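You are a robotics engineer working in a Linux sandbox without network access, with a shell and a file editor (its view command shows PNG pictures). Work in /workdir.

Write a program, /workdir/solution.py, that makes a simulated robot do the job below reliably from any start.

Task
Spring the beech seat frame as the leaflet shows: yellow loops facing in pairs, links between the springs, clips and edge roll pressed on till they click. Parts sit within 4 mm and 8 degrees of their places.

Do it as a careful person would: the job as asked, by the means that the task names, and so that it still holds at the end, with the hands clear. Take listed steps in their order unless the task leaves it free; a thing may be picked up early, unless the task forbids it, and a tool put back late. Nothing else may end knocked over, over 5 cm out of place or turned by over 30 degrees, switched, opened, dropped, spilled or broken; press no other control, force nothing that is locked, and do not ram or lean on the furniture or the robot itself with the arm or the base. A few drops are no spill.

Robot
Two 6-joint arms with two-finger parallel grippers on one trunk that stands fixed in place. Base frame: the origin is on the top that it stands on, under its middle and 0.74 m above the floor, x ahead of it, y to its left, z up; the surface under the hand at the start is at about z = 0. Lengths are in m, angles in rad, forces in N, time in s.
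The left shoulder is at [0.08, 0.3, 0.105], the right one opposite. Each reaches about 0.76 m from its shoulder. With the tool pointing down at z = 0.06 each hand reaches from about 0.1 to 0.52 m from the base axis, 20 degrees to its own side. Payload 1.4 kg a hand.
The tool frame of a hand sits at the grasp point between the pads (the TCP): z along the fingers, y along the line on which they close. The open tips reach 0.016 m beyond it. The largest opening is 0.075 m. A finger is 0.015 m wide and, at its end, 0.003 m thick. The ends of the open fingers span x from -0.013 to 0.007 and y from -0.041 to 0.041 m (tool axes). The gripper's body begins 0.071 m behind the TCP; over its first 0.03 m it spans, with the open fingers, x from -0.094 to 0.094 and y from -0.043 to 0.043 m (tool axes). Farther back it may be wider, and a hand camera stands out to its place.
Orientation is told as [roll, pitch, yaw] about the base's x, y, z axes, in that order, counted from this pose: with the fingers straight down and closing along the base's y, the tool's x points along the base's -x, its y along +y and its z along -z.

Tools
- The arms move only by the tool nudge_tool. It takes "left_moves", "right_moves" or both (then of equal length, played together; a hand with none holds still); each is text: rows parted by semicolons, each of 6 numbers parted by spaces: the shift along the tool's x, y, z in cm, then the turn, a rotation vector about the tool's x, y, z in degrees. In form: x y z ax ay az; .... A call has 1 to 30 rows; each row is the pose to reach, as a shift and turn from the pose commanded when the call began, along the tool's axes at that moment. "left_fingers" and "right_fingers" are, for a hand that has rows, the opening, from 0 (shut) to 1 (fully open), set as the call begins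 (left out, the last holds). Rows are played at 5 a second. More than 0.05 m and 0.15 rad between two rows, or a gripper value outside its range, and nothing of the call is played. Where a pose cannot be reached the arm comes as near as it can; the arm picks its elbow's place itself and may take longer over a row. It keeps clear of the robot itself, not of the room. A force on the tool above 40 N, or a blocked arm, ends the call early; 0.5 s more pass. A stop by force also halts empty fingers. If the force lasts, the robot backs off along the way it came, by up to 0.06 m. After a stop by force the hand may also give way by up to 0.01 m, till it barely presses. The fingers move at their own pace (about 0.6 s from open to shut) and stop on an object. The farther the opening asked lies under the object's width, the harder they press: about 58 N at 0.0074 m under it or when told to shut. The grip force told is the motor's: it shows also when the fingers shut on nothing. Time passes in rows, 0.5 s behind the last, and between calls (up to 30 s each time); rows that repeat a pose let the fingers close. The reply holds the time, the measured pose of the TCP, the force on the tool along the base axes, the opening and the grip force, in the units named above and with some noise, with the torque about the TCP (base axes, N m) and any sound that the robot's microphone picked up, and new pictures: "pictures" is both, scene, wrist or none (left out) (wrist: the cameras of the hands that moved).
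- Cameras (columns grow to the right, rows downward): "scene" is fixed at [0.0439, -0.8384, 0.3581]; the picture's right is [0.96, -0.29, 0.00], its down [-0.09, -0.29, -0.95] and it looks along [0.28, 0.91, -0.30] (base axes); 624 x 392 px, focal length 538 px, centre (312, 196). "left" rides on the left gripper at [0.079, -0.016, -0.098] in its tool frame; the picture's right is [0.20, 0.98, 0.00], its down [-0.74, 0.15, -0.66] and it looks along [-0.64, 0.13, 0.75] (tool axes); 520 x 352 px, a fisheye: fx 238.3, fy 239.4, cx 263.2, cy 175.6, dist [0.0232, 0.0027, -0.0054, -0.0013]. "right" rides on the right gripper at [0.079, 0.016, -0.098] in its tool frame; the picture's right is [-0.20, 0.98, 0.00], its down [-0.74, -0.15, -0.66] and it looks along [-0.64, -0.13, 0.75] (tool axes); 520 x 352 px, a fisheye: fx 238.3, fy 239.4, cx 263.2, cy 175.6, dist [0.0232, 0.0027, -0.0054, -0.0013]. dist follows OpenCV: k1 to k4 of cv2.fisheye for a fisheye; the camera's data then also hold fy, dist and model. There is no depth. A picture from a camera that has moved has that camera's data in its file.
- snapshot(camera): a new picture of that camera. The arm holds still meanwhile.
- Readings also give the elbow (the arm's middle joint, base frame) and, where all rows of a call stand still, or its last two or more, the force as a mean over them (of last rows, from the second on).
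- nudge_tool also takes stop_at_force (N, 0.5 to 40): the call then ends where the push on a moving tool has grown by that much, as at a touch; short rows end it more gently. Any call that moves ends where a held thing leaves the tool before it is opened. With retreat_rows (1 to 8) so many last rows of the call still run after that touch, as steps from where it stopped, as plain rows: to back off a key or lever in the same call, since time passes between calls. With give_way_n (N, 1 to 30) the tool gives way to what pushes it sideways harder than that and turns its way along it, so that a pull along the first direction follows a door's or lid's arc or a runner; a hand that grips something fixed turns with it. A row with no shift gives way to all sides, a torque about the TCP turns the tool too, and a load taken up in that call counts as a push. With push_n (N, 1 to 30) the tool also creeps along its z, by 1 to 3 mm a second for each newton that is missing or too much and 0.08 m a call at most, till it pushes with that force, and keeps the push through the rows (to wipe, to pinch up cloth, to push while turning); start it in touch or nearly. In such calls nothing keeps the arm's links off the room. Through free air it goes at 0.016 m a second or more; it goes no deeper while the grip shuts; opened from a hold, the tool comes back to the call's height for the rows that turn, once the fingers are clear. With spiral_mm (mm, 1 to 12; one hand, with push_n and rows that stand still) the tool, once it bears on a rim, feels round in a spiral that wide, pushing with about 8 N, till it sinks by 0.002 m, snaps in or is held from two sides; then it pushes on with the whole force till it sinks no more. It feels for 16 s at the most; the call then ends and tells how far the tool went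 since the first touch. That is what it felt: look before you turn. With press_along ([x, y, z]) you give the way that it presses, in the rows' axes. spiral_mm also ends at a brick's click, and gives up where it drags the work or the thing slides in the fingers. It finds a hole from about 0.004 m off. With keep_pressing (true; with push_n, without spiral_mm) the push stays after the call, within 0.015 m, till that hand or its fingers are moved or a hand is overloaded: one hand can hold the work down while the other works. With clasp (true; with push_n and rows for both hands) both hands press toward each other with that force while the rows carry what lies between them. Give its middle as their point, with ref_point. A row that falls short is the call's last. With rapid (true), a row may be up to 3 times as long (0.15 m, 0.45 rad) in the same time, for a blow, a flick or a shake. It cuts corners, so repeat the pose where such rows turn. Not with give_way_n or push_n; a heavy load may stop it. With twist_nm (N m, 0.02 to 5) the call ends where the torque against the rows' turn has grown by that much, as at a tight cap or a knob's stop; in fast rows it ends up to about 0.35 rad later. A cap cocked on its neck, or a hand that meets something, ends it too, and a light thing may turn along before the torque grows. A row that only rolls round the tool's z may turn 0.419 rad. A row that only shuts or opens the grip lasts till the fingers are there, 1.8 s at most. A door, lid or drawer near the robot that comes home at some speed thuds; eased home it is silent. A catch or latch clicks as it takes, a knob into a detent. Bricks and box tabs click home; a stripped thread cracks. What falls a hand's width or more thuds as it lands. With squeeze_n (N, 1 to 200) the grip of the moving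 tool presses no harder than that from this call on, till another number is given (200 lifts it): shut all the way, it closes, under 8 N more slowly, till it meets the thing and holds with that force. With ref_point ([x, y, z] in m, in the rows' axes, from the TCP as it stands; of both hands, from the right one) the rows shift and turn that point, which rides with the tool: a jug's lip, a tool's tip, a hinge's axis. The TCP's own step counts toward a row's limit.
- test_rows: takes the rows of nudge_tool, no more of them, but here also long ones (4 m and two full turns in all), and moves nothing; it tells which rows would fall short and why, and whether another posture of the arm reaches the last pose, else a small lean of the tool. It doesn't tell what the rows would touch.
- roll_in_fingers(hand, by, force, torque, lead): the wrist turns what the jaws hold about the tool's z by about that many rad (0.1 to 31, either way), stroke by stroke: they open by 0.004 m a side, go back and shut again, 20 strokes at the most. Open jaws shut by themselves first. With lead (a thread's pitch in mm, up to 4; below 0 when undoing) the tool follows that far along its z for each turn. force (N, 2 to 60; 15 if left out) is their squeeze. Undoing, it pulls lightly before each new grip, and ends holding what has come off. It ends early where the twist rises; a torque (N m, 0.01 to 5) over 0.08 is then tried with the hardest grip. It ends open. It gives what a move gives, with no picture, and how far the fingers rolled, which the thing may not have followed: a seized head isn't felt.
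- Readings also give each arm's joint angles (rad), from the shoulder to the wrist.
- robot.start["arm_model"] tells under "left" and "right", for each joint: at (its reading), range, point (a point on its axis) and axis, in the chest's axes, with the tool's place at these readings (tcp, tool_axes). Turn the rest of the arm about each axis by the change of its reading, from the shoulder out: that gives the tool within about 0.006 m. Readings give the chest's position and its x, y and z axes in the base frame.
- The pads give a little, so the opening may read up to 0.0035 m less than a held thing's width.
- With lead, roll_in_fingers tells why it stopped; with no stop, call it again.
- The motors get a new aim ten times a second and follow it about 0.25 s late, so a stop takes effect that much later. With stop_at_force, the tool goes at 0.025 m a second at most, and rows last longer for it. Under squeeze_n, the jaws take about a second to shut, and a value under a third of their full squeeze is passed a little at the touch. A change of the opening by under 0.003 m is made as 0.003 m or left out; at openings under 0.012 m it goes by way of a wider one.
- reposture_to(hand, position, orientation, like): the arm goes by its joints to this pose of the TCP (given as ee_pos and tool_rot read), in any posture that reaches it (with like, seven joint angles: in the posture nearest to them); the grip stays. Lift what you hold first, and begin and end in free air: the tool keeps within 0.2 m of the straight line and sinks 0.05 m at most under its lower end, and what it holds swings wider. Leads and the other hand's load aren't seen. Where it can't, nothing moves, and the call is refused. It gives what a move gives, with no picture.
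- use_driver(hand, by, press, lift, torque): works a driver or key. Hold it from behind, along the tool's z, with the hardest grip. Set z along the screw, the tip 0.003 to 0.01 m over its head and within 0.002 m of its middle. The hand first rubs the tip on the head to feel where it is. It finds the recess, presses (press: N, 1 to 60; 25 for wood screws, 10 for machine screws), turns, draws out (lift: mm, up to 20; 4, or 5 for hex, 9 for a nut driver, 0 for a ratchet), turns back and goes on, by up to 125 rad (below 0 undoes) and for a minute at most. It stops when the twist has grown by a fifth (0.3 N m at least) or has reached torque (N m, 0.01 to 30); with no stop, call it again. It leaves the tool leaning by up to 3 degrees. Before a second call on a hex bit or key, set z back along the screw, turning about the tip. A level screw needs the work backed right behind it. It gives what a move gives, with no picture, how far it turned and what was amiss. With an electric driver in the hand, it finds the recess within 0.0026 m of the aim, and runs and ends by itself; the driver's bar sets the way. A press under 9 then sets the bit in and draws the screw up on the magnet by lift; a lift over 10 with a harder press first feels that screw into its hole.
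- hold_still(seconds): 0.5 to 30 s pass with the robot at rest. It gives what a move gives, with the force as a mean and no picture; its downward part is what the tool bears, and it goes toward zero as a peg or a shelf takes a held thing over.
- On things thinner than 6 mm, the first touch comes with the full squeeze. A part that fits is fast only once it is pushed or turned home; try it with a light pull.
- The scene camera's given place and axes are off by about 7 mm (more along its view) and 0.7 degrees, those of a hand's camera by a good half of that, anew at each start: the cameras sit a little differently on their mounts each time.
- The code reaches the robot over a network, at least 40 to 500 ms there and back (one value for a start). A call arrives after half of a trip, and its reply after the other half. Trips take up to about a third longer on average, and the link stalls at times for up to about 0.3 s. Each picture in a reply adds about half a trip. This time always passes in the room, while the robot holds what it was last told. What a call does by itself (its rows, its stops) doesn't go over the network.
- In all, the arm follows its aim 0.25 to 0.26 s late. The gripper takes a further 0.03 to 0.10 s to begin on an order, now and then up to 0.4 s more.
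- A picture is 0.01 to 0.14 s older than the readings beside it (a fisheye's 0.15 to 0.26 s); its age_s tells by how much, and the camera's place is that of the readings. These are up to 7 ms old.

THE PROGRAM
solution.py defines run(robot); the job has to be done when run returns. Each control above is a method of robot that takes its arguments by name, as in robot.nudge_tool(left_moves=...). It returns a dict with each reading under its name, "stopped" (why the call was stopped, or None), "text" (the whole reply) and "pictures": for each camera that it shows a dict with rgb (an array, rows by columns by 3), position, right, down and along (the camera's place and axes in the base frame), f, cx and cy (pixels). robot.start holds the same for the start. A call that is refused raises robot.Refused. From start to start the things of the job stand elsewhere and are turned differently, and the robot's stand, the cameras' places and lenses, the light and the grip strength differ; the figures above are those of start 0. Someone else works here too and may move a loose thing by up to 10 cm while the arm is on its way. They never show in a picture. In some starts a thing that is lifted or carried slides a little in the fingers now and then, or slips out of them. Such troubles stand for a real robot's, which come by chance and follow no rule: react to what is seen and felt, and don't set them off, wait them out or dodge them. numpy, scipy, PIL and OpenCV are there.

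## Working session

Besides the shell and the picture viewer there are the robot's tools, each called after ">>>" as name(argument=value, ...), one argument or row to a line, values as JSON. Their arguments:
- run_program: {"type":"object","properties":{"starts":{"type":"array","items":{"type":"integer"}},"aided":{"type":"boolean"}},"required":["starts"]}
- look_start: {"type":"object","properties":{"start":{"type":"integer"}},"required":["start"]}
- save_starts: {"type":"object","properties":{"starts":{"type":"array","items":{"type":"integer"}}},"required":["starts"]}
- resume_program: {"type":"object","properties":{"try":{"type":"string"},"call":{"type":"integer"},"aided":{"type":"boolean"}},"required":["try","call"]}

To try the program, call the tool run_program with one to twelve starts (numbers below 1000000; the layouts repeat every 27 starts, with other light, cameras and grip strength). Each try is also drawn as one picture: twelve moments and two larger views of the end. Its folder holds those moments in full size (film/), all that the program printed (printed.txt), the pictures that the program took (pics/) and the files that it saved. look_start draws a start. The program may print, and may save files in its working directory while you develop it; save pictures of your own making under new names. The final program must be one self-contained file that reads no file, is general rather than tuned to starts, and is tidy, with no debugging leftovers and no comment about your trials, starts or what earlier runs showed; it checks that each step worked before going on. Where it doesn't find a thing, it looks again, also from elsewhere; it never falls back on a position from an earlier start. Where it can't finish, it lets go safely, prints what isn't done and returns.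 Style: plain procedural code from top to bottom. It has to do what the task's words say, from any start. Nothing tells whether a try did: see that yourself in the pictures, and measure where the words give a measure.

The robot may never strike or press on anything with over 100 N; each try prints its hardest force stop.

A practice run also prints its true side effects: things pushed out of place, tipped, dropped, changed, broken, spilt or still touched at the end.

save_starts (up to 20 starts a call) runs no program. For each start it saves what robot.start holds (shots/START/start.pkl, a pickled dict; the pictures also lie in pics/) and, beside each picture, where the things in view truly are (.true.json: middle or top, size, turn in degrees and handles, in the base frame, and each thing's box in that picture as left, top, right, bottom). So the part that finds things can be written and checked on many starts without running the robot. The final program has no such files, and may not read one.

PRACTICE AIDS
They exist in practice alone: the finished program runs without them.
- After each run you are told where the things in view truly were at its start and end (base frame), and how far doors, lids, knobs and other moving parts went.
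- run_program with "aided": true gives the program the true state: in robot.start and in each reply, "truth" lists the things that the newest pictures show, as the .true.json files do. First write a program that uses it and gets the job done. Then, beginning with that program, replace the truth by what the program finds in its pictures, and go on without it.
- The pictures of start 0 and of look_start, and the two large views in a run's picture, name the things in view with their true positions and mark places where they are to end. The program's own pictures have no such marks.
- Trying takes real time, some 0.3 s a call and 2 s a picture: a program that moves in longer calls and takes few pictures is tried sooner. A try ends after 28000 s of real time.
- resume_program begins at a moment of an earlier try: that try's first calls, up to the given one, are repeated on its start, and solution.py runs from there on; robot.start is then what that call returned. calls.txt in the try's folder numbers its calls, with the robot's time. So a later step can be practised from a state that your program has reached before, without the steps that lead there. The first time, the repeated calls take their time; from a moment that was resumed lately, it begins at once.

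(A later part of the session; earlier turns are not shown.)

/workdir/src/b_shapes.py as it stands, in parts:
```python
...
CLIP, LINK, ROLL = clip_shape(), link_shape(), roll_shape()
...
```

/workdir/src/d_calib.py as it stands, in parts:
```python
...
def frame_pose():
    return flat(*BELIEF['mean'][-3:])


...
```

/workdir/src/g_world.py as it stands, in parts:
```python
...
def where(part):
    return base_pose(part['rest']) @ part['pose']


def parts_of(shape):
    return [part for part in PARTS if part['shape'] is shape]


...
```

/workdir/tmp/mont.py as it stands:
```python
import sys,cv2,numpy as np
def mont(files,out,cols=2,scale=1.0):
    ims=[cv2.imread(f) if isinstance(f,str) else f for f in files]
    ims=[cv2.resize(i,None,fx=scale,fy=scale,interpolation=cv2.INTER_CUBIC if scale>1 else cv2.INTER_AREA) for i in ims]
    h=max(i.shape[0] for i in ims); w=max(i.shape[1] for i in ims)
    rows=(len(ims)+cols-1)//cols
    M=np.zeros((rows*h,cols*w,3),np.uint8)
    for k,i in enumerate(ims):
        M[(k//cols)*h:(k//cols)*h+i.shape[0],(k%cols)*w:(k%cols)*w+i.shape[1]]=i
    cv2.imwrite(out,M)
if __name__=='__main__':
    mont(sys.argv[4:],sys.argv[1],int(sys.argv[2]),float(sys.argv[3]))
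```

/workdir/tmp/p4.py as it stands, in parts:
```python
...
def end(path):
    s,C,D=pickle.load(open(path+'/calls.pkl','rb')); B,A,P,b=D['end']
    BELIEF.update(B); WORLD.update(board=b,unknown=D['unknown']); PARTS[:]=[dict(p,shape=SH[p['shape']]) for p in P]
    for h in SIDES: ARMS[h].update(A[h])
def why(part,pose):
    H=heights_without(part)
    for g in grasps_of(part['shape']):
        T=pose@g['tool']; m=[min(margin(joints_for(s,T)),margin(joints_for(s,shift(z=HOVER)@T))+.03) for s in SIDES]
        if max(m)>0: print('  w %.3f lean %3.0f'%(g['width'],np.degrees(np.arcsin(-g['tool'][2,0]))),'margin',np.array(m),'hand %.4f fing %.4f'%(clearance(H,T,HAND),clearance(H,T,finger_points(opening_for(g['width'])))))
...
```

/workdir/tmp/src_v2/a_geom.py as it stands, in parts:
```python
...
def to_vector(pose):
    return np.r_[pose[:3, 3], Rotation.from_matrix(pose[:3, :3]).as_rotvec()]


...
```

```bash
cd /workdir && cat src/h_handle.py src/z_main.py
```

```text
# ---------------------------------------------------------------- handling one part

PAD = shift(0, 0, 0.009)
OVER_ALL = 0.064
FEELERS = (0, 0, 0, 0, 0.002, -0.002, 0.0045, -0.0045, 0.007, -0.007)
PRESSES = (22, 29, 35)


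def track(view, shape, guess, known=()):
    """The pose of a thing on the table: where it was, or wherever else near there the view shows it better."""
    spread = (0.0007, *LYING[1:]) if shape is ROLL else LYING
    finds = [fit([view], shape, guess, spread, reaches=WIDE[1:])]
    if finds[0]['share'] < 0.8:
        finds += [dict(found, share=found['share'] - 0.1) for found in sightings(view, shape) if apart(found['pose'], guess) < 0.14
                  and all(apart(found['pose'], other) > 0.022 for other in known) and shape is not ROLL]
    log('track', shape['name'], [(round(float(f['share']), 2), int(f['seen']), round(apart(f['pose'], guess) * 1e3)) for f in finds])  # dev
    best = max(finds, key=lambda found: found['share'])
    return nearest_alike(shape, best['pose'], guess) if best['share'] > 0.6 and best['seen'] > 25 else None


def sight_base(rest, view):
    """The pose of the frame or of the board as a view shows it, or None."""
    if rest == 'frame':
        return sight_frame(view)
    bodies = [(apply(clip['pose'], CLIP['pieces'][0]), 'white') for clip in PARTS if clip['rest'] == 'board']
    pose = track(view, dict(BOARD, details=bodies), WORLD['board'])
    WORLD['board'] = WORLD['board'] if pose is None else level(pose)
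    return pose


def relocate(part, view):
    """A resting part's pose as a close view shows it. Where it doesn't, None; what is amiss is then searched for or forgotten."""
    shape, rest = part['shape'], part['rest']
    if rest == 'table':
        pose = track(view, shape, part['pose'], [where(other) for other in parts_of(shape) if other is not part])
        if pose is None:
            forget(part)
            search(shape, part['pose'])
        else:
            part['pose'] = level(pose)
        return pose
    base = sight_base(rest, view)
    if base is None:
        search(FRAME if rest == 'frame' else BOARD, base_pose(rest))
        return None
    spread = [0.0005] * 3 + [0.01] * 3 if rest == 'board' else [0.002] * 3 + [0.03] * 3
    found = fit([view], CLIP_BODY if shape is CLIP else shape, base @ part['pose'], spread, reaches=NARROW)
    log('relocate', round(found['share'], 2), found['seen'], (to_vector(inv(base @ part['pose']) @ found['pose']) * 1e3).round(1))  # dev
    if found['share'] < 0.45:
        return None
    if rest == 'frame':
        part['pose'] = inv(base) @ found['pose']
    return found['pose']


def holds(side, grasp):
    return -0.0045 < ARMS[side]['width'] - grasp['width'] < 0.002


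def check_hold(part, view, sunk=False):
    """Bring the held part's pose in the hand up to date, also where it has slid. A clip's pins don't show once they have sunk."""
    shape, tool = CLIP_BODY if sunk and part['shape'] is CLIP else part['shape'], view['tool']
    tilt = 0.05 if shape is SPRING else 0.008
    firm = fit([view], shape, tool @ part['gripped'], (0.0015, 0.0005, 0.0007, tilt, 0.02, 0.008), reaches=NARROW, about=tool @ PAD)
    slid = fit([view], shape, tool @ part['gripped'], (0.004, 0.0007, 0.004, 2 * tilt, 0.1, 0.015), reaches=(16, *WIDE), about=tool @ PAD)
    log('held', *[(round(float(f['share']), 2), int(f['seen']), (to_vector(inv(tool @ PAD) @ f['pose'] @ inv(part['gripped']) @ PAD) * 1e3).round(1).tolist()) for f in (firm, slid)][:1 + (slid['share'] > firm['share'] + 0.1)])  # dev
    if slid['share'] > max(firm['share'] + 0.2, 0.55) and slid['seen'] > firm['seen'] + 14:
        log('SLID')  # dev
        part['pose'] = part['gripped'] = inv(tool) @ slid['pose']
    elif firm['share'] > 0.4:
        part['pose'] = inv(tool) @ firm['pose']


def let_go(side, grasp):
    set_fingers(side, min(grasp['width'] + 0.009, 0.075))
    lift(side)
    ARMS[side]['adrift'] = True


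def grip(part, side, grasp):
    """Shut the fingers on a part; False where it isn't to be had that way."""
    planned, opening = where(part), opening_for(grasp['width'])
    hover = shift(z=HOVER) @ planned @ grasp['tool']
    if not travel(side, hover, True, opening=opening):
        return False
    learn_sag(side, hover)
    pose = relocate(part, look(side))
    if pose is None or apart(pose, planned) > 0.012 or abs(yaw_of(inv(planned) @ pose)) > 0.2:
        return False
    arrived = slide(side, shift(z=0.02) @ pose @ grasp['tool'], pose @ grasp['tool'], step=0.005)
    off = to_vector(inv(PAD) @ inv(tool_now(side)) @ pose @ grasp['tool'] @ PAD)
    if not arrived or length(off[:3]) > 0.006:
        log('BLOCKED', (off * 1e3).round(1))  # dev
        lift(side)
        return False
    set_fingers(side, 0)
    log('GRIP', part['shape']['name'], side, 'off', (off * 1e3).round(1), 'width', ARMS[side]['width'])  # dev
    if not holds(side, grasp):
        set_fingers(side, opening)
        lift(side)
        return False
    gripped = PAD @ from_vector(off * (1, 0, 1, 0, 1, 0)) @ inv(PAD) @ inv(grasp['tool'])
    part.update(rest=side, pose=gripped, gripped=gripped)
    SESSION['heard'] = ''
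    return True


def misfit(shape, pose, target):
    """How far the part's ends stand from their places: sideways, and in height."""
    points = np.concatenate(solids(shape))
    ends = points[np.r_[points[:, :2].argmin(0), points[:, :2].argmax(0)]] * 0.7
    gaps = apply(pose, ends) - apply(target, ends)
    return length(gaps[:, :2]).max(), np.abs(gaps[:, 2]).max()


def in_seat(part, seat):
    """Whether a part lies in a seat; one that has pins or holes can only lie there or far off."""
    gaps = [misfit(part['shape'], part['pose'], pose) for pose in alike(part['shape'], seat)]
    return part['rest'] == 'frame' and min(max(gap) for gap in gaps) < (0.006 if part['shape']['clicks'] else 0.003)


def insert(part, grasp, rest, seat):
    """Lower the held part into a seat on the frame or the board. Where it catches on the rim, aim off by the miss and feel for it."""
    shape, side = part['shape'], part['rest']
    entry, lowest = shape['entry'], np.concatenate(solids(shape))[:, 2].min()
    feelers, hovering = list(FEELERS if shape is ROLL else FEELERS[:6]), None
    for _ in range(len(feelers) + 4):
        target = base_pose(rest) @ seat
        if hovering is None or apart(target, hovering) > 0.015:
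            hovering, aimed, lead = target, None, np.zeros(2)
            hover = shift(z=OVER_ALL - target[2, 3] - lowest) @ target @ inv(part['pose'])
            if effort([target], [grasp], heights_without(part))[SIDES.index(side)].min() > NEVER or not travel(side, hover, True):
                return False
            learn_sag(side, hover)
        if not holds(side, grasp):
            return False
        view = look(side)
        base = sight_base(rest, view)
        if base is None:
            hovering = None
            if not search(FRAME if rest == 'frame' else BOARD, base_pose(rest)):
                return False
            take_turn(side)
            continue
        target = base @ seat
        check_hold(part, view, where(part)[2, 3] < target[2, 3] + entry - 0.002)
        depth = target[2, 3] + entry - where(part)[2, 3]
        log('ALIGN depth %.1f' % (depth * 1e3), (to_vector(inv(target) @ where(part)) * 1e3).round(1), (lead * 1e3).round(1))  # dev
        if aimed is not None:
            goal = min((target, aimed @ target), key=lambda pose: misfit(shape, where(part), pose)[0])
            if depth > min(0.004, 0.62 * entry) and misfit(shape, where(part), goal)[0] < 0.0035:
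                return entry < 0.008 or slide(side, goal @ inv(part['pose']), step=0.003)
            lead = np.clip(lead + 0.6 * (aimed @ target - where(part))[:2, 3], -0.004, 0.004)
        if not feelers:
            break
        if apart(target, hovering) <= 0.015:
            aimed = shift(*feelers.pop(0) * unit(view['tool'][:3, 0] * (1, 1, 0)))
            goal = shift(*lead) @ aimed @ target @ inv(part['pose'])
            rise = [shift(z=depth + 0.004) @ tool_now(side)] * int(depth > -0.003)
            slide(side, *rise, shift(z=entry + 0.004) @ goal, shift(z=max(entry - 0.008, -0.001)) @ goal, step=0.003)
    lift(side)
    return False


def press(side):
    """Push the held part straight down, ever harder until it clicks, and ease off again; False where it doesn't click."""
    start, lead, force = ARMS[side]['command'], pushing(side, ARMS[side]['q'], (tool_now(side) @ PAD)[:3, 3]), 0
    for harder in PRESSES:
        if 'snap' in SESSION['heard']:
            break
        if not play(side, start + np.outer([*np.arange(harder, force, -4)[::-1], harder, harder], lead)):
            anchor(side)
            return 'snap' in SESSION['heard']
        log('PRESS', harder, SESSION['reply'].get(side + '_mean force'), 'z', round(tool_now(side)[2, 3] * 1e3, 1))  # dev
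        force = harder
    play(side, start + np.outer((0.6 * force, 0.3 * force, 0), lead))
    return 'snap' in SESSION['heard']


def release(part, grasp, rest):
    """Leave the held part on the frame, the board or the table."""
    side, pose = part['rest'], where(part)
    part.update(rest=rest, pose=level(pose) if rest == 'table' else inv(base_pose(rest)) @ pose)
    let_go(side, grasp)
    if rest == 'frame':
        doubt_frame(0.0007, 0.004)


def lay_down(part, grasp, place):
    side, lowest = part['rest'], np.concatenate(solids(part['shape']))[:, 2].min()
    if not travel(side, shift(z=0.04 - lowest) @ place @ inv(part['pose'])) or not holds(side, grasp):
        return False
    check_hold(part, look(side))
    slide(side, shift(z=-0.0005 - lowest) @ place @ inv(part['pose']), step=0.005)
    if holds(side, grasp):
        release(part, grasp, 'table')
    return part['rest'] == 'table'


# ---------------------------------------------------------------- the job

def stops_for(part, heights):
    """Where a part can wait for another grasp: a clip in a free seat or slot, anything else on the table."""
    if part['shape'] is not CLIP:
        return [('table', pose) for pose in free_places(part['shape'], heights)]
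    places = [('frame', seat) for shape, seats in STEPS if shape is CLIP for seat in seats] + [('board', slot) for slot in SLOTS]
    return [(rest, pose) for rest, place in places for pose in alike(CLIP, place)
            if all(apart(where(clip), base_pose(rest) @ place) > 0.02 for clip in parts_of(CLIP))]


def route(part, grasps, heights, seat, stops=()):
    """The best way to bring a part to a seat: directly, or else the first leg by way of one of the stops."""
    ends = [('frame', pose) for pose in alike(part['shape'], seat)]
    places = ends + list(stops)
    costs = effort([where(part)] + [base_pose(rest) @ pose for rest, pose in places], grasps, heights)
    total = costs[:, :1] + costs[:, 1:] + np.reshape(part.get('shunned', 0), (2, 1, -1) if 'shunned' in part else ())
    onward = (costs[:, 1 + len(ends):] + costs[:, 1:1 + len(ends)].min(1, keepdims=True)).min((0, 2))
    total[:, len(ends):] += 2.5 + onward[:, None]
    arm, place, grasp = np.unravel_index(np.argmin(total), total.shape)
    return dict(cost=total.min(), side=SIDES[arm], grasp=grasps[grasp], place=places[place], direct=place < len(ends))


def next_move(shape, seats):
    """Which part goes to which of these seats next, and how. One that is on its way comes first, then the most awkward."""
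    parts, grasps = [part for part in parts_of(shape) if 'seat' not in part], grasps_of(shape)
    maps = [heights_without(part) for part in parts]
    ways = [[route(part, grasps, heights, seat) for seat in seats] for part, heights in zip(parts, maps)]
    costs = np.minimum([[way['cost'] for way in row] for row in ways], 6)
    for k, part in enumerate(parts):
        wanted = np.array([seat is part.get('bound') for seat in seats])
        costs[k] -= 20 * wanted
    pairs = list(zip(*linear_sum_assignment(costs)))
    k, n = max(pairs, key=lambda pair: (costs[pair] < -10, costs[pair]))
    way = ways[k][n]
    if way['cost'] > (NEVER if 'bound' in parts[k] else 3):
        way = route(parts[k], grasps, maps[k], seats[n], stops_for(parts[k], maps[k]))
    return parts[k], seats[n], way


def shun(part, side, grasp):
    """Make a grasp that has failed, and those much like it, less attractive."""
    grasps = grasps_of(part['shape'])
    alike_ones = [length(to_vector(inv(grasp['tool']) @ other['tool']) * (15, 15, 15, 1, 1, 1)) < 0.3 for other in grasps]
    part['shunned'] = part.get('shunned', np.zeros((2, len(grasps)))) + np.outer([side == arm for arm in SIDES], alike_ones)


def set_down(part, grasp, rest, pose):
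    if rest == 'table':
        return lay_down(part, grasp, pose)
    if insert(part, grasp, rest, pose):
        release(part, grasp, rest)
    return part['rest'] == rest


def put_aside(part, grasp):
    """Get a part out of the hand that couldn't be brought where it should go. One that has slipped out is searched for."""
    side, heights = part['rest'], heights_without(part)
    for stops in (stops_for(part, heights), [('table', pose) for pose in free_places(part['shape'], heights)]):
        costs = effort([base_pose(rest) @ pose for rest, pose in stops], [grasp], heights)[SIDES.index(side), :, 0]
        for k in np.argsort(costs)[:2]:
            if holds(side, grasp) and costs[k] < NEVER and set_down(part, grasp, *stops[k]):
                return
    log('LOST', part['shape']['name'], where(part)[:3, 3], ARMS[side]['width'])  # dev
    forget(part)
    last = where(part)
    set_fingers(side, 0.075)
    search(part['shape'], level(last))


def advance(shape, seats):
    """Bring one part into one of the seats, or a stage nearer to it."""
    if shape is ROLL and parts_of(ROLL)[0]['rest'] == 'table':
        roll = parts_of(ROLL)[0]
        forget(roll)
        if not search(ROLL, roll['pose']):
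            return
        parts_of(ROLL)[0].update({key: roll[key] for key in ('bound', 'shunned') if key in roll})
    part, seat, way = next_move(shape, seats)
    side, grasp, (rest, pose) = way['side'], way['grasp'], way['place']
    log('=====', shape['name'], side, 'cost %.1f' % way['cost'], way['direct'], 'width', grasp['width'], 'lean %.0f' % np.degrees(np.arcsin(-grasp['tool'][2, 0])), 'at', (grasp['tool'] @ PAD)[:2, 3].round(2), to_vector(where(part))[[0, 1, 5]].round(3), seat[:2, 3])  # dev
    if way['cost'] > NEVER:
        return
    take_turn(side)
    seated = way['direct'] and in_seat(part, seat)
    if not grip(part, side, grasp):
        log('GRIP FAILED')  # dev
        return shun(part, side, grasp)
    part['bound'] = seat
    if not seated:
        lift(side)
        if not (insert(part, grasp, rest, pose) if way['direct'] else set_down(part, grasp, rest, pose)):
            log('PLACING FAILED')  # dev
            shun(part, side, grasp)
            return put_aside(part, grasp)
    if way['direct']:
        clicked = shape['clicks'] and press(side)
        release(part, grasp, 'frame')
        if clicked:
            part.update(seat=seat, pose=pose)
        elif relocate(part, look(side)) is not None and in_seat(part, seat) and not shape['clicks']:
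            part.update(seat=seat)
        else:
            log('NOT HOME')  # dev
            shun(part, side, grasp)


def open_seats(seats):
    return [seat for seat in seats if not any(part.get('seat') is seat for part in PARTS)]


def fill(shape, seats):
    """Do one step of the leaflet; False where it can't be finished."""
    if len(parts_of(shape)) < shape['count']:
        search(BOARD if shape is CLIP else shape, where(parts_of(shape)[0]) if parts_of(shape) else frame_pose())
    for _ in range(2 * len(seats) + 6):
        if open_seats(seats) and any('seat' not in part for part in parts_of(shape)):
            advance(shape, open_seats(seats))
    return not open_seats(seats)


def run(robot):
    SESSION.update(robot=robot, heard='')
    note(robot.start)
    for side in SIDES:
        find_mount(side, robot.start['pictures'][side])
        anchor(side)
    views = survey()
    if calibrate(views):
        take_stock(views)
        for shape, seats in STEPS:
            if not fill(shape, seats):
                break
    for side in SIDES:
        park(side)
    for shape, seats in STEPS:
        for seat in open_seats(seats):
            print(f"Not done: the {shape['name']} at x = {seat[0, 3]:.3f}, y = {seat[1, 3]:.3f} on the frame.")
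```

```bash
cd /workdir && cat tmp/s1.py tmp/lg.sh tmp/p4.py dev/env.py dev/rec.py; ls runs/023_start13
```

```text
import re,sys,glob
for f in sys.argv[1:]:
    L=open(f'runs/{f}/log.txt').read(); out=[]
    for b in L.split('=====')[1:]:
        h=b.split('\n')[0].split()
        m=re.match(r' (.*) (left|right) cost (\S+) (\w+) width (\S+) lean (\S+)',b)
        al=len(re.findall('ALIGN',b))-1; pr=re.findall(r'PRESS (\d+)',b)
        t=m[1][0]+('' if m[4]=='True' else '~')+('E' if m[5] in('0.032','0.064') else '')+m[2][0].upper()+m[6].replace('-0','0')
        if al!=1 and not(m[4]=='False' and al<0): t+='*%d'%al
        if pr and pr!=['22']: t+='p'+pr[-1]
        for k,s in (('GRIP FAILED','!G'),('PLACING FAILED','!P'),('NOT HOME','!H'),('LOST','!LOST'),('stopped in','!stop'),('out of reach','!reach'),('SEARCH frame','!Sf'),('SEARCH board','!Sb'),('thud','!thud'),('Traceback','!CRASH')):
            if k in b: t+=s
        if 'SLID' in b: t+='!slid'
        if 'leant' in b: t+='!leant'
        if 'swing tight' in b: t+='?t'
        out.append(t)
    print(f,' '.join(out))
#!/bin/sh
# compact log: lg.sh RUN [from] [to]
awk -v a=${2:-0} -v b=${3:-9999} '{n=substr($1,2)+0} n>=a && n<=b' runs/$1/log.txt | grep -v -E "learn .* chi [0-9]\.[0-9] share (0\.[89]|1)" | sed -E 's/ +/ /g; s/\[ /[/g; s/ \]/]/g' | cut -c1-${W:-130}
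exec(open('/workdir/dev/env.py').read())
def end(path):
    s,C,D=pickle.load(open(path+'/calls.pkl','rb')); B,A,P,b=D['end']
    BELIEF.update(B); WORLD.update(board=b,unknown=D['unknown']); PARTS[:]=[dict(p,shape=SH[p['shape']]) for p in P]
    for h in SIDES: ARMS[h].update(A[h])
def why(part,pose):
    H=heights_without(part)
    for g in grasps_of(part['shape']):
        T=pose@g['tool']; m=[min(margin(joints_for(s,T)),margin(joints_for(s,shift(z=HOVER)@T))+.03) for s in SIDES]
        if max(m)>0: print('  w %.3f lean %3.0f'%(g['width'],np.degrees(np.arcsin(-g['tool'][2,0]))),'margin',np.array(m),'hand %.4f fing %.4f'%(clearance(H,T,HAND),clearance(H,T,finger_points(opening_for(g['width'])))))
if __name__=='__main__':
  end('/tmp/fake/7'); p=[p for p in parts_of(SPRING) if where(p)[0,3]>.55][0]; why(p,where(p))
  end('/tmp/fake/20'); 
  for p in parts_of(SPRING): print(to_vector(p['pose'])*1e3)
  p=min(parts_of(CLIP),key=lambda p:length(where(p)[:2,3]-(.213,-.054))); print('seat'); why(p,frame_pose()@STEPS[2][1][1])
import sys,glob,pickle,os,time
sys.path.insert(0,'/workdir/dev'); sys.path.insert(0,'/workdir/tmp')
for _f in sorted(glob.glob('/workdir/src/*.py')): exec(compile(open(_f).read(),_f,'exec'))
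from mont import mont
import runs
np.set_printoptions(precision=2,suppress=True,linewidth=200)
def read_pose(r,side):
    pose=shift(*r[side+'_ee_pos']); pose[:3,:3]=Rotation.from_euler('xyz',r[side+'_tool_rot']).as_matrix(); return pose@TOOL_DOWN
def old(run):
    out={}
    for n,c,r,l in pickle.load(open(f'/workdir/runs/{run}/log.pkl','rb')):
        if c!='both': out[n]=dict(r['pictures'][c],side=c,reading=l,truth=r.get('truth'))
    return out
def draw(view,items,crop=(0,0,520,352),s=2,edges=True,gamma=1):
    im=(view['rgb'][crop[1]:crop[3],crop[0]:crop[2],::-1]/255)**gamma*255
    im=cv2.resize(im.astype(np.uint8),None,fx=s,fy=s,interpolation=cv2.INTER_CUBIC)
    for it in items:
        shape,pose=it[:2]; clear=clear_pixels(view,it[2] if len(it)>2 else ())
        P,px,n,c=edge_model(view,shape,pose,clear,True)
        if len(P)<3: continue
        o,w=find_edges(view,px,n,c,2,clear)
        for p,oo,ww in zip(px,o,w):
            u,v=np.round((p-crop[:2]+.5)*s-.5).astype(int)
            col=(0,255,0) if ww>0.3 and abs(oo)<0.5 else (0,255,255) if ww>0.3 and abs(oo)<1 else (255,0,255) if ww>0.3 else (0,0,255)
            if 0<=u<im.shape[1]-1 and 0<=v<im.shape[0]-1: im[v:v+1+(s>1.4),u:u+1+(s>1.4)]=col
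    return im
def mount_of(p,width=0.075):
    M=inv(read_pose(p['reading'],p['side']))@camera_pose(p); v=make_view(p,M); v['blind']=blank(v); v['blind'][245:]=1
    X=fit([v],finger_shape(width),np.eye(4),[.004]*3+[.004]*3,reaches=(16,12,9,6,4,3,2,2),about=M)['pose']; return inv(X)@M
def start_pic(st,h): return dict(st['pictures'][h],side=h,reading=st)
def tview(p,M,T=None):
    T=read_pose(p['reading'],p['side']) if T is None else T
    v=make_view(p,T@M); v['tool']=T; v['blind']=blind_spot(v,T,p['reading'][p['side']+'_grip_width']); return v
def shapefit(make,x,items,sig,reaches=(4,3,2,2,2,2),spread=[.004]*3+[.05]*3):
    """items: [view,pose,covers]; x in mm"""
    from scipy.spatial import cKDTree
    x=np.array(x,float); n=len(x)
    def res(v,X,x,E):
        P,px,nn,c=edge_model(v,make(x*1e-3),X,np.ones((352,520),np.uint8),True); i=cKDTree(px).query(E)[1]; return ((E-px[i])*nn[i]).sum(1)
    for reach in reaches:
        N=n+6*len(items); H=np.eye(N)*1e-9; g=np.zeros(N); R=[]
        for k,(v,X,cov) in enumerate(items):
            cl=clear_pixels(v,cov); P,px,nn,c=edge_model(v,make(x*1e-3),X,cl,True); o,w=find_edges(v,px,nn,c,reach,cl); E=(px+nn*o[:,None])[w>0.4]
            sl=slice(n+6*k,n+6*k+6); H[sl,sl]+=np.diag(1/np.array(spread)**2)
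            if len(E)<10: continue
            r=res(v,X,x,E); J=np.zeros((len(r),N)); R.append(r)
            for j in range(n): d=np.eye(n)[j]*0.3; J[:,j]=(res(v,X,x+d,E)-res(v,X,x-d,E))/0.6
            for j in range(6): d=np.eye(6)[j]*(3e-4 if j<3 else 5e-3); J[:,n+6*k+j]=(res(v,X@from_vector(d),x,E)-res(v,X@from_vector(-d),x,E))/2/d[j]
            w=1/(1+(r/(reach/4))**2); H+=J.T*w@J; g-=J.T*w@r
        H[:n,:n]+=np.diag(1/np.array(sig,float)**2); d=np.linalg.solve(H,g); x=x+d[:n]
        for k,it in enumerate(items): it[1]=it[1]@from_vector(d[n+6*k:n+6*k+6])
    print('fit',x,'+-',np.sqrt(np.diag(np.linalg.inv(H))[:n]),'res',np.median(np.abs(np.concatenate(R)))); return x
def recentre(v,X,mid,colour,rad=45):
    c=project(v,apply(X,np.array(mid))); yy,xx=np.indices((352,520))
    for _ in range(4):
        m=(v['colours'][colour]>0.6)&(np.hypot(xx-c[0],yy-c[1])<rad)&(v['blind']==0); c=np.array([xx[m].mean(),yy[m].mean()])
    import cam
    d=v['camera'][:3,:3]@cam.ray_c(dict(f=v['focal'][0],fy=v['focal'][1],cx=v['centre'][0],cy=v['centre'][1],dist=v['dist']),c)
    p=apply(X,np.array(mid)); e=v['camera'][:3,3]; return shift(*(e+d*length(p-e)-p))@X

def log(*a): print(*a)
def setup(st):
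    for h in SIDES:
        p=start_pic(st,h); p=p if 'rgb' in p else runs.pic(p)
        ARMS[h]['nominal']=inv(read_pose(st,h))@camera_pose(p); ARMS[h]['mount']=mount_of(p)
def cview(p):
    h=p['side']; v=make_view(p,None); v.update(side=h,q=inverse(h,camera_pose(p)@inv(ARMS[h]['nominal']))); aim(v)
    v['blind']=blind_spot(v,v['tool'],p['reading'][h+'_grip_width']); return v
SH={S['name']:S for S in(SPRING,CLIP,LINK,ROLL)}
_R={}
def at(run,call):
    """restore the program's state at the snapshot numbered call (as in log.txt) and give its view"""
    if run not in _R: _R[run]=runs.load(run)
    s,C,D=_R[run]; i,(B,A,P,b)=[x for x in D['views'] if x[0]<=call][-1]
    import copy; B,A,P=copy.deepcopy((B,A,P))
    BELIEF.update(B); WORLD.update(board=b,unknown=D['unknown']); PARTS[:]=[dict(p,shape=SH[p['shape']]) for p in P]
    for h in SIDES: ARMS[h].update(A[h])
    side=C[i-1][1]['camera']; p=runs.pic(C[i-1][2]['pictures'][side])
    class R:
        def snapshot(s,camera): return dict(pictures={side:p})
    SESSION['robot']=R(); v=look(side); v['call']=i; return v
def label(im,t): cv2.putText(im,str(t),(5,18),0,0.6,(0,255,255),1); return im


# ---- dev recorder (never part of the final program)
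import pickle as _pk, builtins as _bi, traceback as _tb, copy as _cp
_LOG = open('log.txt', 'w')
DUMP = dict(views=[])
def log(*a):
    with np.printoptions(precision=4, suppress=True, linewidth=200):
        _bi.print('[%d]' % len(_CALLS), *a, file=_LOG, flush=True)
_CALLS = []
def _strip(r):
    r = dict(r)
    r['pictures'] = {c: {k: v for k, v in p.items() if k != 'rgb'} for c, p in r.get('pictures', {}).items()}
    return r
def _state():
    return _cp.deepcopy((BELIEF, ARMS_light(), [dict(p, shape=p['shape']['name']) for p in PARTS], WORLD['board']))
def ARMS_light(): return {s: {k: v for k, v in a.items() if k != 'held'} for s, a in ARMS.items()}
class _Rec:
    def __init__(s, robot):
        s._r = robot; s.start = robot.start; s.Refused = robot.Refused
    def __getattr__(s, name):
        def call(**kw):
            if name == 'snapshot': DUMP['views'].append((len(_CALLS) + 1, _state()))
            try:
                r = getattr(s._r, name)(**kw)
            except s._r.Refused as e:
                _CALLS.append((name, kw, {'refused': str(e)})); log('REFUSED', name, e); raise
            _CALLS.append((name, kw, _strip(r)))
            if name != 'snapshot':
                extra = [l for l in r['text'].split('\n') if not l.startswith(('time', 'left_', 'right_', 'chest', 'left joints', 'right joints'))]
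                if extra or r.get('stopped'): log('TEXT', extra, r.get('stopped'))
            return r
        return call
_inner_run = run
def run(robot):
    rec = _Rec(robot)
    try:
        _inner_run(rec)
    except Exception:
        log(_tb.format_exc()); _bi.print('CRASH', _tb.format_exc()[-600:])
    finally:
        DUMP['end'] = _state(); DUMP['unknown'] = WORLD['unknown']
        if 'cal' in DUMP: del DUMP['cal']
        _pk.dump((_strip(robot.start), _CALLS, DUMP), open('calls.pkl', 'wb'))
calls.pkl
calls.txt
film
film.png
log.txt
pics
printed.txt
solution.py
```

```bash
cd /workdir && python3 tmp/s1.py runs/023_* 2>&1 | cut -c1-420
```

```text
Traceback (most recent call last):
  File "/workdir/tmp/s1.py", line 3, in <module>
    L=open(f'runs/{f}/log.txt').read(); out=[]
      ~~~~^^^^^^^^^^^^^^^^^^^^^
FileNotFoundError: [Errno 2] No such file or directory: 'runs/runs/023_start10/log.txt'
```

```bash
cd /workdir && python3 tmp/s1.py $(ls runs | grep ^023) 2>&1 | cut -c1-420
```

```text
023_start10 sL0?t sL0 sL35 sL5 cER30?t cEL30?t cEL25 cL-10 cR20*2?t cL-5?t cL15 cL10 l~R25?t lL5?t lL-10*-1!G lL35 l~ER30?t lL-5*2?t l~R0?t lL0?t eL5
023_start12 sL0?t sL0 s~L25 sL0 sL-5 cER25*3?t cL20?t cEL10 cL20 cR20?t cL15?t cL15 cR10?t lL25?t lR25?t l~R-20 lL5?t lR30?t eL0p29?t
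023_start13 sL5?t sL0 s~L15 sL10?t sL5 c~R15 cL15?t c~R15 cL25*2?t c~R15 cL15?t c~R15 cL5?t cEL30*2 cER25 cR20*2 cR15*2 lL-5*-1 lL-5*-1 lL-5*-1 lL-5*-1 lL-5*-1 lL-5*-1 lL-5*-1 lL-5*-1 lL-5*-1 lL-5*-1?t
023_start14 sL15*2 sL5 s~L-35!P!reach sL20 sL10*2 c~R0 cL20 c~R0 cL20 cR35*2 cER25 cR25*3 cR-10 cR10 cR0 lR35 lR15 lER30*-1!G lER30*2 lR20 eR10*3p29
023_start15 sL0?t sL0 s~L15 sL0 sL-10 cR35!stop cL40?t cEL35 cL30 cER20*3 cER5 cR10 cR5 l~R0 lL15 lR-10*3 lR-25 lR25 eR5
023_start16 sL10 sL0 s~L15 sL15*2 sL-5 c~R5 cL15 c~R5 cL25 c~R5 cL20 cR35*3!stop cEL30*3 cR-15 cR15*3 cR5 l~R15!G l~R-10!G lR45*-1!G lR45 lR25*-1!G lR25 lR30*-1 lR30*-1 lR30*-1 lR30*-1 lR30*-1 lR30*-1 lR30*-1 lR30*-1 lR30*-1 lR30*-1
023_start17 s~L20?t sL10 sL0 sL10 sL5 cEL20 cEL15 cR15*2?t cL-5?t cL0 cR10?t cL0?t cL0 l~R5?t lL5?t lL20 l~ER20?t lL5?t l~R0?t lL5?t eL10p29
023_start19 sL0*2?t sL0 sL20*2 sL5 cEL30 cEL25 cEL20 cL15 cL-5 cR-10*2?t cL15?t cL15 lR40*2?t lL20?t l~R0?t lL0?t l~ER20?t lL-5?t eL10p29
023_start20 s~L0?t sL0 sL0 sL10 sL0 cER10?t cR15 cL0?t cL-5*2 cL0 cL0 cL0*2 cL0 lL15 lL10 l~R15?t lL0?t l~R0?t lL0?t eL0p29
023_start21 sL10 sL0 s~L-35 sL15*2 sL15 cEL35 cER-30 cER-30 cR30 cER10*2 cR5 cR0 cR0 lR20 lR10 lR20 lR10*-1!G lR10*-1!G lR10 eR0*2p29
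023_start7 sL0*2?t sL0 s~L45 sL0!H sL-5 sL15 cEL25*2 cER20?t cEL15?t cEL15 cL10 cL0 cL10 cL10 lR40?t lL15?t l~ER30?t lL0?t l~R0?t lL0*-1!G?t lL20 eL5
023_start8 sL5 sL0*2 s~L0 sL5*2 s~L10 sL15 c~R0 cL5 cER30 cR-20*3 cR20 cER5 cER0*2 cR10 cR0 lR20 lR10 lR15 lR10 eR5p29
```

View /workdir/runs/023_start13/film.png

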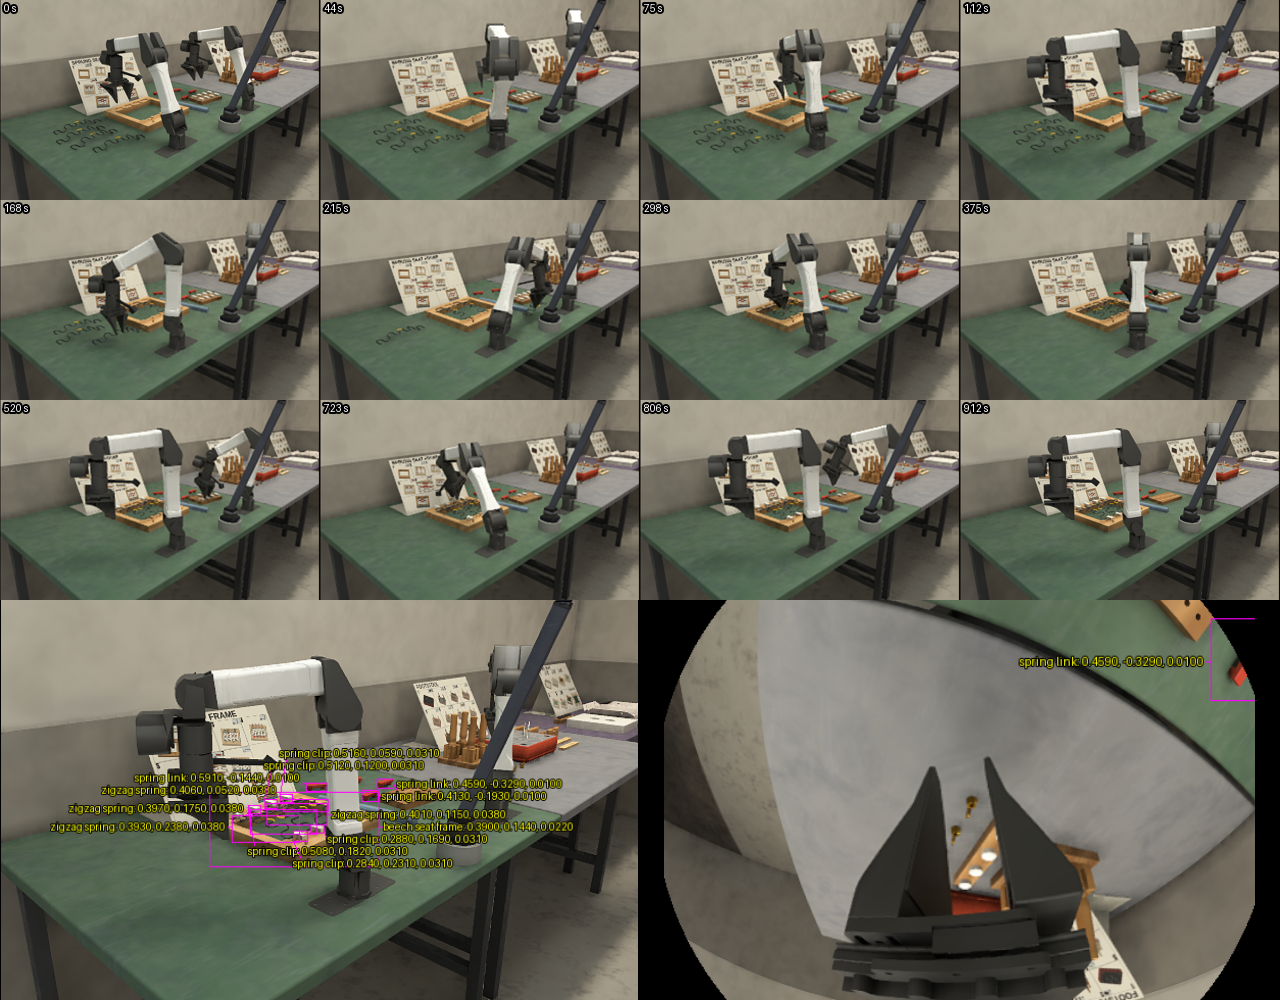

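```bash
cd /workdir && grep -n "found\|===== link" runs/023_start13/log.txt | head -30 | cut -c1-200; cat > tmp/p5.py <<'E'
exec(open('/workdir/tmp/p4.py').read().split("if __name__")[0])
end('runs/023_start13')
print('frame',to_vector(frame_pose())[[0,1,5]])
for p in parts_of(LINK):
    print('LINK',to_vector(where(p))[[0,1,5]].round(3)); why(p,where(p))
E
python3 tmp/p5.py | awk '/LINK/{n=0} n++<7'
```

```text
19:[36]   found spring [ 0.239  0.449 -0.158] 0.84 0.94
20:[36]   found spring [0.341 0.5   0.104] 0.82 0.92
21:[36]   found spring [0.418 0.52  0.044] 0.82 0.83
22:[36]   found spring [ 0.503  0.489 -0.051] 0.86 0.76
23:[36]   found link [ 0.606 -0.124  1.095] 0.88 0.97
24:[36]   found link [ 0.43  -0.18  -1.457] 0.88 0.93
25:[36]   found link [ 0.569 -0.257 -1.856] 0.95 0.79
26:[36]   found link [ 0.481 -0.312  1.553] 0.99 0.69
27:[36]   found edge roll [ 0.354 -0.071 -2.954] 0.98 0.97
28:[36]   found board [ 0.339 -0.266  3.058]
238:[312] ===== link left cost 101.0 True width 0.018 lean -5 at [ 0. -0.] [ 0.606 -0.124  1.095] [-0.062  0.   ]
239:[312] ===== link left cost 101.0 True width 0.018 lean -5 at [ 0. -0.] [ 0.606 -0.124  1.095] [-0.062  0.   ]
240:[312] ===== link left cost 101.0 True width 0.018 lean -5 at [ 0. -0.] [ 0.606 -0.124  1.095] [-0.062  0.   ]
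241:[312] ===== link left cost 101.0 True width 0.018 lean -5 at [ 0. -0.] [ 0.606 -0.124  1.095] [-0.062  0.   ]
242:[312] ===== link left cost 101.0 True width 0.018 lean -5 at [ 0. -0.] [ 0.606 -0.124  1.095] [-0.062  0.   ]
243:[312] ===== link left cost 101.0 True width 0.018 lean -5 at [ 0. -0.] [ 0.606 -0.124  1.095] [-0.062  0.   ]
244:[312] ===== link left cost 101.0 True width 0.018 lean -5 at [ 0. -0.] [ 0.606 -0.124  1.095] [-0.062  0.   ]
245:[312] ===== link left cost 101.0 True width 0.018 lean -5 at [ 0. -0.] [ 0.606 -0.124  1.095] [-0.062  0.   ]
246:[312] ===== link left cost 101.0 True width 0.018 lean -5 at [ 0. -0.] [ 0.606 -0.124  1.095] [-0.062  0.   ]
247:[312] ===== link left cost 101.0 True width 0.018 lean -5 at [ 0. -0.] [ 0.606 -0.124  1.095] [-0.062  0.   ]
frame [ 0.41  0.15 -1.49]
LINK [ 0.61 -0.12  1.09]
  w 0.018 lean  40 margin [-0.28  0.35] hand -0.0020 fing 0.0105
  w 0.018 lean  45 margin [-0.32  0.54] hand -0.0127 fing 0.0105
  w 0.064 lean  40 margin [-0.21  0.33] hand -0.0080 fing 0.0105
  w 0.064 lean  45 margin [-0.21  0.53] hand -0.0187 fing 0.0105
LINK [ 0.43 -0.18 -1.46]
  w 0.018 lean -40 margin [-0.58  0.39] hand -0.0037 fing 0.0105
  w 0.018 lean -35 margin [-0.52  0.39] hand 0.0072 fing 0.0105
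  w 0.018 lean -30 margin [-0.46  0.39] hand 0.0179 fing 0.0105
  w 0.018 lean -25 margin [-0.4   0.39] hand 0.0284 fing 0.0105
  w 0.018 lean -20 margin [-0.34  0.38] hand 0.0383 fing 0.0105
  w 0.018 lean -15 margin [-0.28  0.37] hand 0.0460 fing 0.0105
LINK [ 0.57 -0.26 -1.86]
  w 0.018 lean -40 margin [-0.42  0.34] hand 0.0056 fing 0.0105
  w 0.018 lean -35 margin [-0.36  0.32] hand 0.0144 fing 0.0105
  w 0.018 lean -30 margin [-0.31  0.27] hand 0.0229 fing 0.0105
  w 0.018 lean -25 margin [-0.26  0.22] hand 0.0313 fing 0.0105
  w 0.018 lean -20 margin [-0.21  0.16] hand 0.0393 fing 0.0105
  w 0.018 lean -15 margin [-0.21  0.1 ] hand 0.0470 fing 0.0105
LINK [ 0.48 -0.31  1.55]
  w 0.018 lean -40 margin [-0.43  0.1 ] hand 0.0056 fing 0.0105
  w 0.018 lean -35 margin [-0.41  0.14] hand 0.0144 fing 0.0105
  w 0.018 lean -30 margin [-0.39  0.17] hand 0.0229 fing 0.0105
  w 0.018 lean -25 margin [-0.38  0.19] hand 0.0284 fing 0.0105
  w 0.018 lean -20 margin [-0.38  0.21] hand 0.0386 fing 0.0105
  w 0.018 lean -15 margin [-0.37  0.22] hand 0.0485 fing 0.0105
```

```bash
cd /workdir && grep -n "found\|===== link" runs/023_start16/log.txt | head -20 | cut -c1-200; awk '/===== link/{f=1} f' runs/023_start16/log.txt | grep -v "learn" | head -60 | cut -c1-190
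```

```text
19:[36]   found spring [ 0.428  0.472 -0.024] 0.93 0.92
20:[36]   found spring [0.349 0.495 0.008] 0.92 0.9
21:[36]   found spring [ 0.201  0.457 -0.496] 0.85 0.95
22:[36]   found spring [ 0.52   0.439 -0.006] 0.86 0.78
23:[36]   found link [ 0.417 -0.243 -1.436] 1.0 0.98
24:[36]   found link [ 0.526 -0.294  1.217] 0.95 0.86
25:[36]   found link [ 0.582 -0.214 -1.919] 0.85 0.9
26:[36]   found link [ 0.514 -0.203 -1.546] 0.99 0.76
27:[36]   found edge roll [ 0.391 -0.121  3.131] 0.91 0.99
28:[36]   found board [ 0.297 -0.289 -2.985]
293:[307] ===== link right cost 3.1 False width 0.018 lean 15 at [-0.  0.] [ 0.526 -0.294  1.217] [-0.062  0.   ]
299:[311] ===== link right cost 3.2 False width 0.018 lean -10 at [ 0. -0.] [ 0.516 -0.315  1.184] [-0.062  0.   ]
304:[314] ===== link right cost 4.5 True width 0.018 lean 45 at [ 0. -0.] [ 0.582 -0.214 -1.919] [-0.062  0.   ]
309:[317] ===== link right cost 4.5 True width 0.018 lean 45 at [-0.  0.] [ 0.573 -0.236  1.19 ] [-0.062  0.   ]
330:[331] ===== link right cost 1.1 True width 0.018 lean 25 at [ 0. -0.] [ 0.417 -0.243 -1.436] [0.062 0.   ]
336:[335] ===== link right cost 2.1 True width 0.018 lean 25 at [ 0. -0.] [ 0.52  -0.31  -1.961] [0.062 0.   ]
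356:[348] ===== link right cost 102.6 True width 0.018 lean 30 at [ 0. -0.] [ 0.506 -0.228 -1.601] [ 0.     -0.0245]
357:[348] ===== link right cost 102.6 True width 0.018 lean 30 at [ 0. -0.] [ 0.506 -0.228 -1.601] [ 0.     -0.0245]
358:[348] ===== link right cost 102.6 True width 0.018 lean 30 at [ 0. -0.] [ 0.506 -0.228 -1.601] [ 0.     -0.0245]
359:[348] ===== link right cost 102.6 True width 0.018 lean 30 at [ 0. -0.] [ 0.506 -0.228 -1.601] [ 0.     -0.0245]
[307] ===== link right cost 3.1 False width 0.018 lean 15 at [-0.  0.] [ 0.526 -0.294  1.217] [-0.062  0.   ]
[308] TEXT ['stops so far: 1'] None
[309] TEXT ['stops so far: 1'] None
[310] TEXT ['stops so far: 1'] None
[311] track link [(0.54, 48, 4), (0.86, 98, 23), (0.75, 40, 74), (0.77, 59, 71)]
[311] GRIP FAILED
[311] ===== link right cost 3.2 False width 0.018 lean -10 at [ 0. -0.] [ 0.516 -0.315  1.184] [-0.062  0.   ]
[312] TEXT ['stops so far: 1'] None
[313] TEXT ['stops so far: 1'] None
[314] track link [(0.79, 76, 3), (0.7, 77, 3), (0.9, 42, 98), (0.75, 80, 90)]
[314] GRIP FAILED
[314] ===== link right cost 4.5 True width 0.018 lean 45 at [ 0. -0.] [ 0.582 -0.214 -1.919] [-0.062  0.   ]
[315] TEXT ['stops so far: 1'] None
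[316] TEXT ['stops so far: 1'] None
[317] track link [(0.44, 37, 4), (0.78, 59, 77)]
[317] GRIP FAILED
[317] ===== link right cost 4.5 True width 0.018 lean 45 at [-0.  0.] [ 0.573 -0.236  1.19 ] [-0.062  0.   ]
[318] TEXT ['stops so far: 1'] None
[319] track link [(0.91, 75, 2)]
[320] TEXT ['stops so far: 1'] None
[321] TEXT ['stops so far: 1'] None
[321] GRIP link right off [-0.7 -0.7 -0.7  2.2 -0.4 -3.8] width 0.0167
[322] TEXT ['stops so far: 1'] None
[323] TEXT ['stops so far: 1'] None
[324] TEXT ['stops so far: 1'] None
[325] held (0.96, 49, [1.6, 0.1, 0.6, 2.3, -3.2, 1.5])
[325] ALIGN depth -14.4 [-0.3  3.8 23.2  2.3  3.   1. ] [0. 0.]
[326] TEXT ['stops so far: 1'] None
[327] held (0.76, 39, [1.6, 0.1, 0.4, 0.8, -7.5, 1.0])
[327] ALIGN depth 8.6 [ 1.1  0.5  0.2  1.2 -1.6 -1.7] [0. 0.]
[328] TEXT ['stops so far: 1'] None
[329] TEXT ['stops so far: 1'] None
[330] TEXT ['stops so far: 1'] None
[331] relocate 0.84 69 [ 0.7 -0.  -3.4 -2.6 19.9 -2.1]
[331] ===== link right cost 1.1 True width 0.018 lean 25 at [ 0. -0.] [ 0.417 -0.243 -1.436] [0.062 0.   ]
[332] TEXT ['stops so far: 1'] None
[333] TEXT ['stops so far: 1'] None
[334] TEXT ['stops so far: 1'] None
[335] track link [(0.49, 44, 10), (0.87, 61, 122), (0.76, 77, 15)]
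[335] GRIP FAILED
[335] ===== link right cost 2.1 True width 0.018 lean 25 at [ 0. -0.] [ 0.52  -0.31  -1.961] [0.062 0.   ]
[336] TEXT ['stops so far: 1'] None
[337] track link [(0.93, 85, 1)]
[338] TEXT ['stops so far: 1'] None
[339] TEXT ['stops so far: 1'] None
[339] GRIP link right off [ 0.9 -0.2  1.2 -2.4  1.6  0.3] width 0.0168
[340] TEXT ['stops so far: 1'] None
[341] TEXT ['stops so far: 1'] None
[342] held (0.94, 51, [1.5, -0.3, 0.1, 0.6, -7.0, 0.8])
[342] ALIGN depth -16.4 [-2.3  2.7 25.2 10.9  6.6 -5. ] [0. 0.]
[343] TEXT ['stops so far: 1'] None
[344] held (0.95, 53, [1.6, -0.2, 0.1, 0.3, -8.2, -0.6])
[344] ALIGN depth 7.9 [-1.5 -0.1  0.9  1.  -1.7  1.9] [0. 0.]
[345] TEXT ['stops so far: 1'] None
[346] TEXT ['stops so far: 1'] None
[347] TEXT ['stops so far: 1'] None
[348] relocate 0.93 82 [-0.7  1.2 -1.8  6.7 -9.9  5.5]
[348] ===== link right cost 102.6 True width 0.018 lean 30 at [ 0. -0.] [ 0.506 -0.228 -1.601] [ 0.     -0.0245]
[348] ===== link right cost 102.6 True width 0.018 lean 30 at [ 0. -0.] [ 0.506 -0.228 -1.601] [ 0.     -0.0245]
[348] ===== link right cost 102.6 True width 0.018 lean 30 at [ 0. -0.] [ 0.506 -0.228 -1.601] [ 0.     -0.0245]
```

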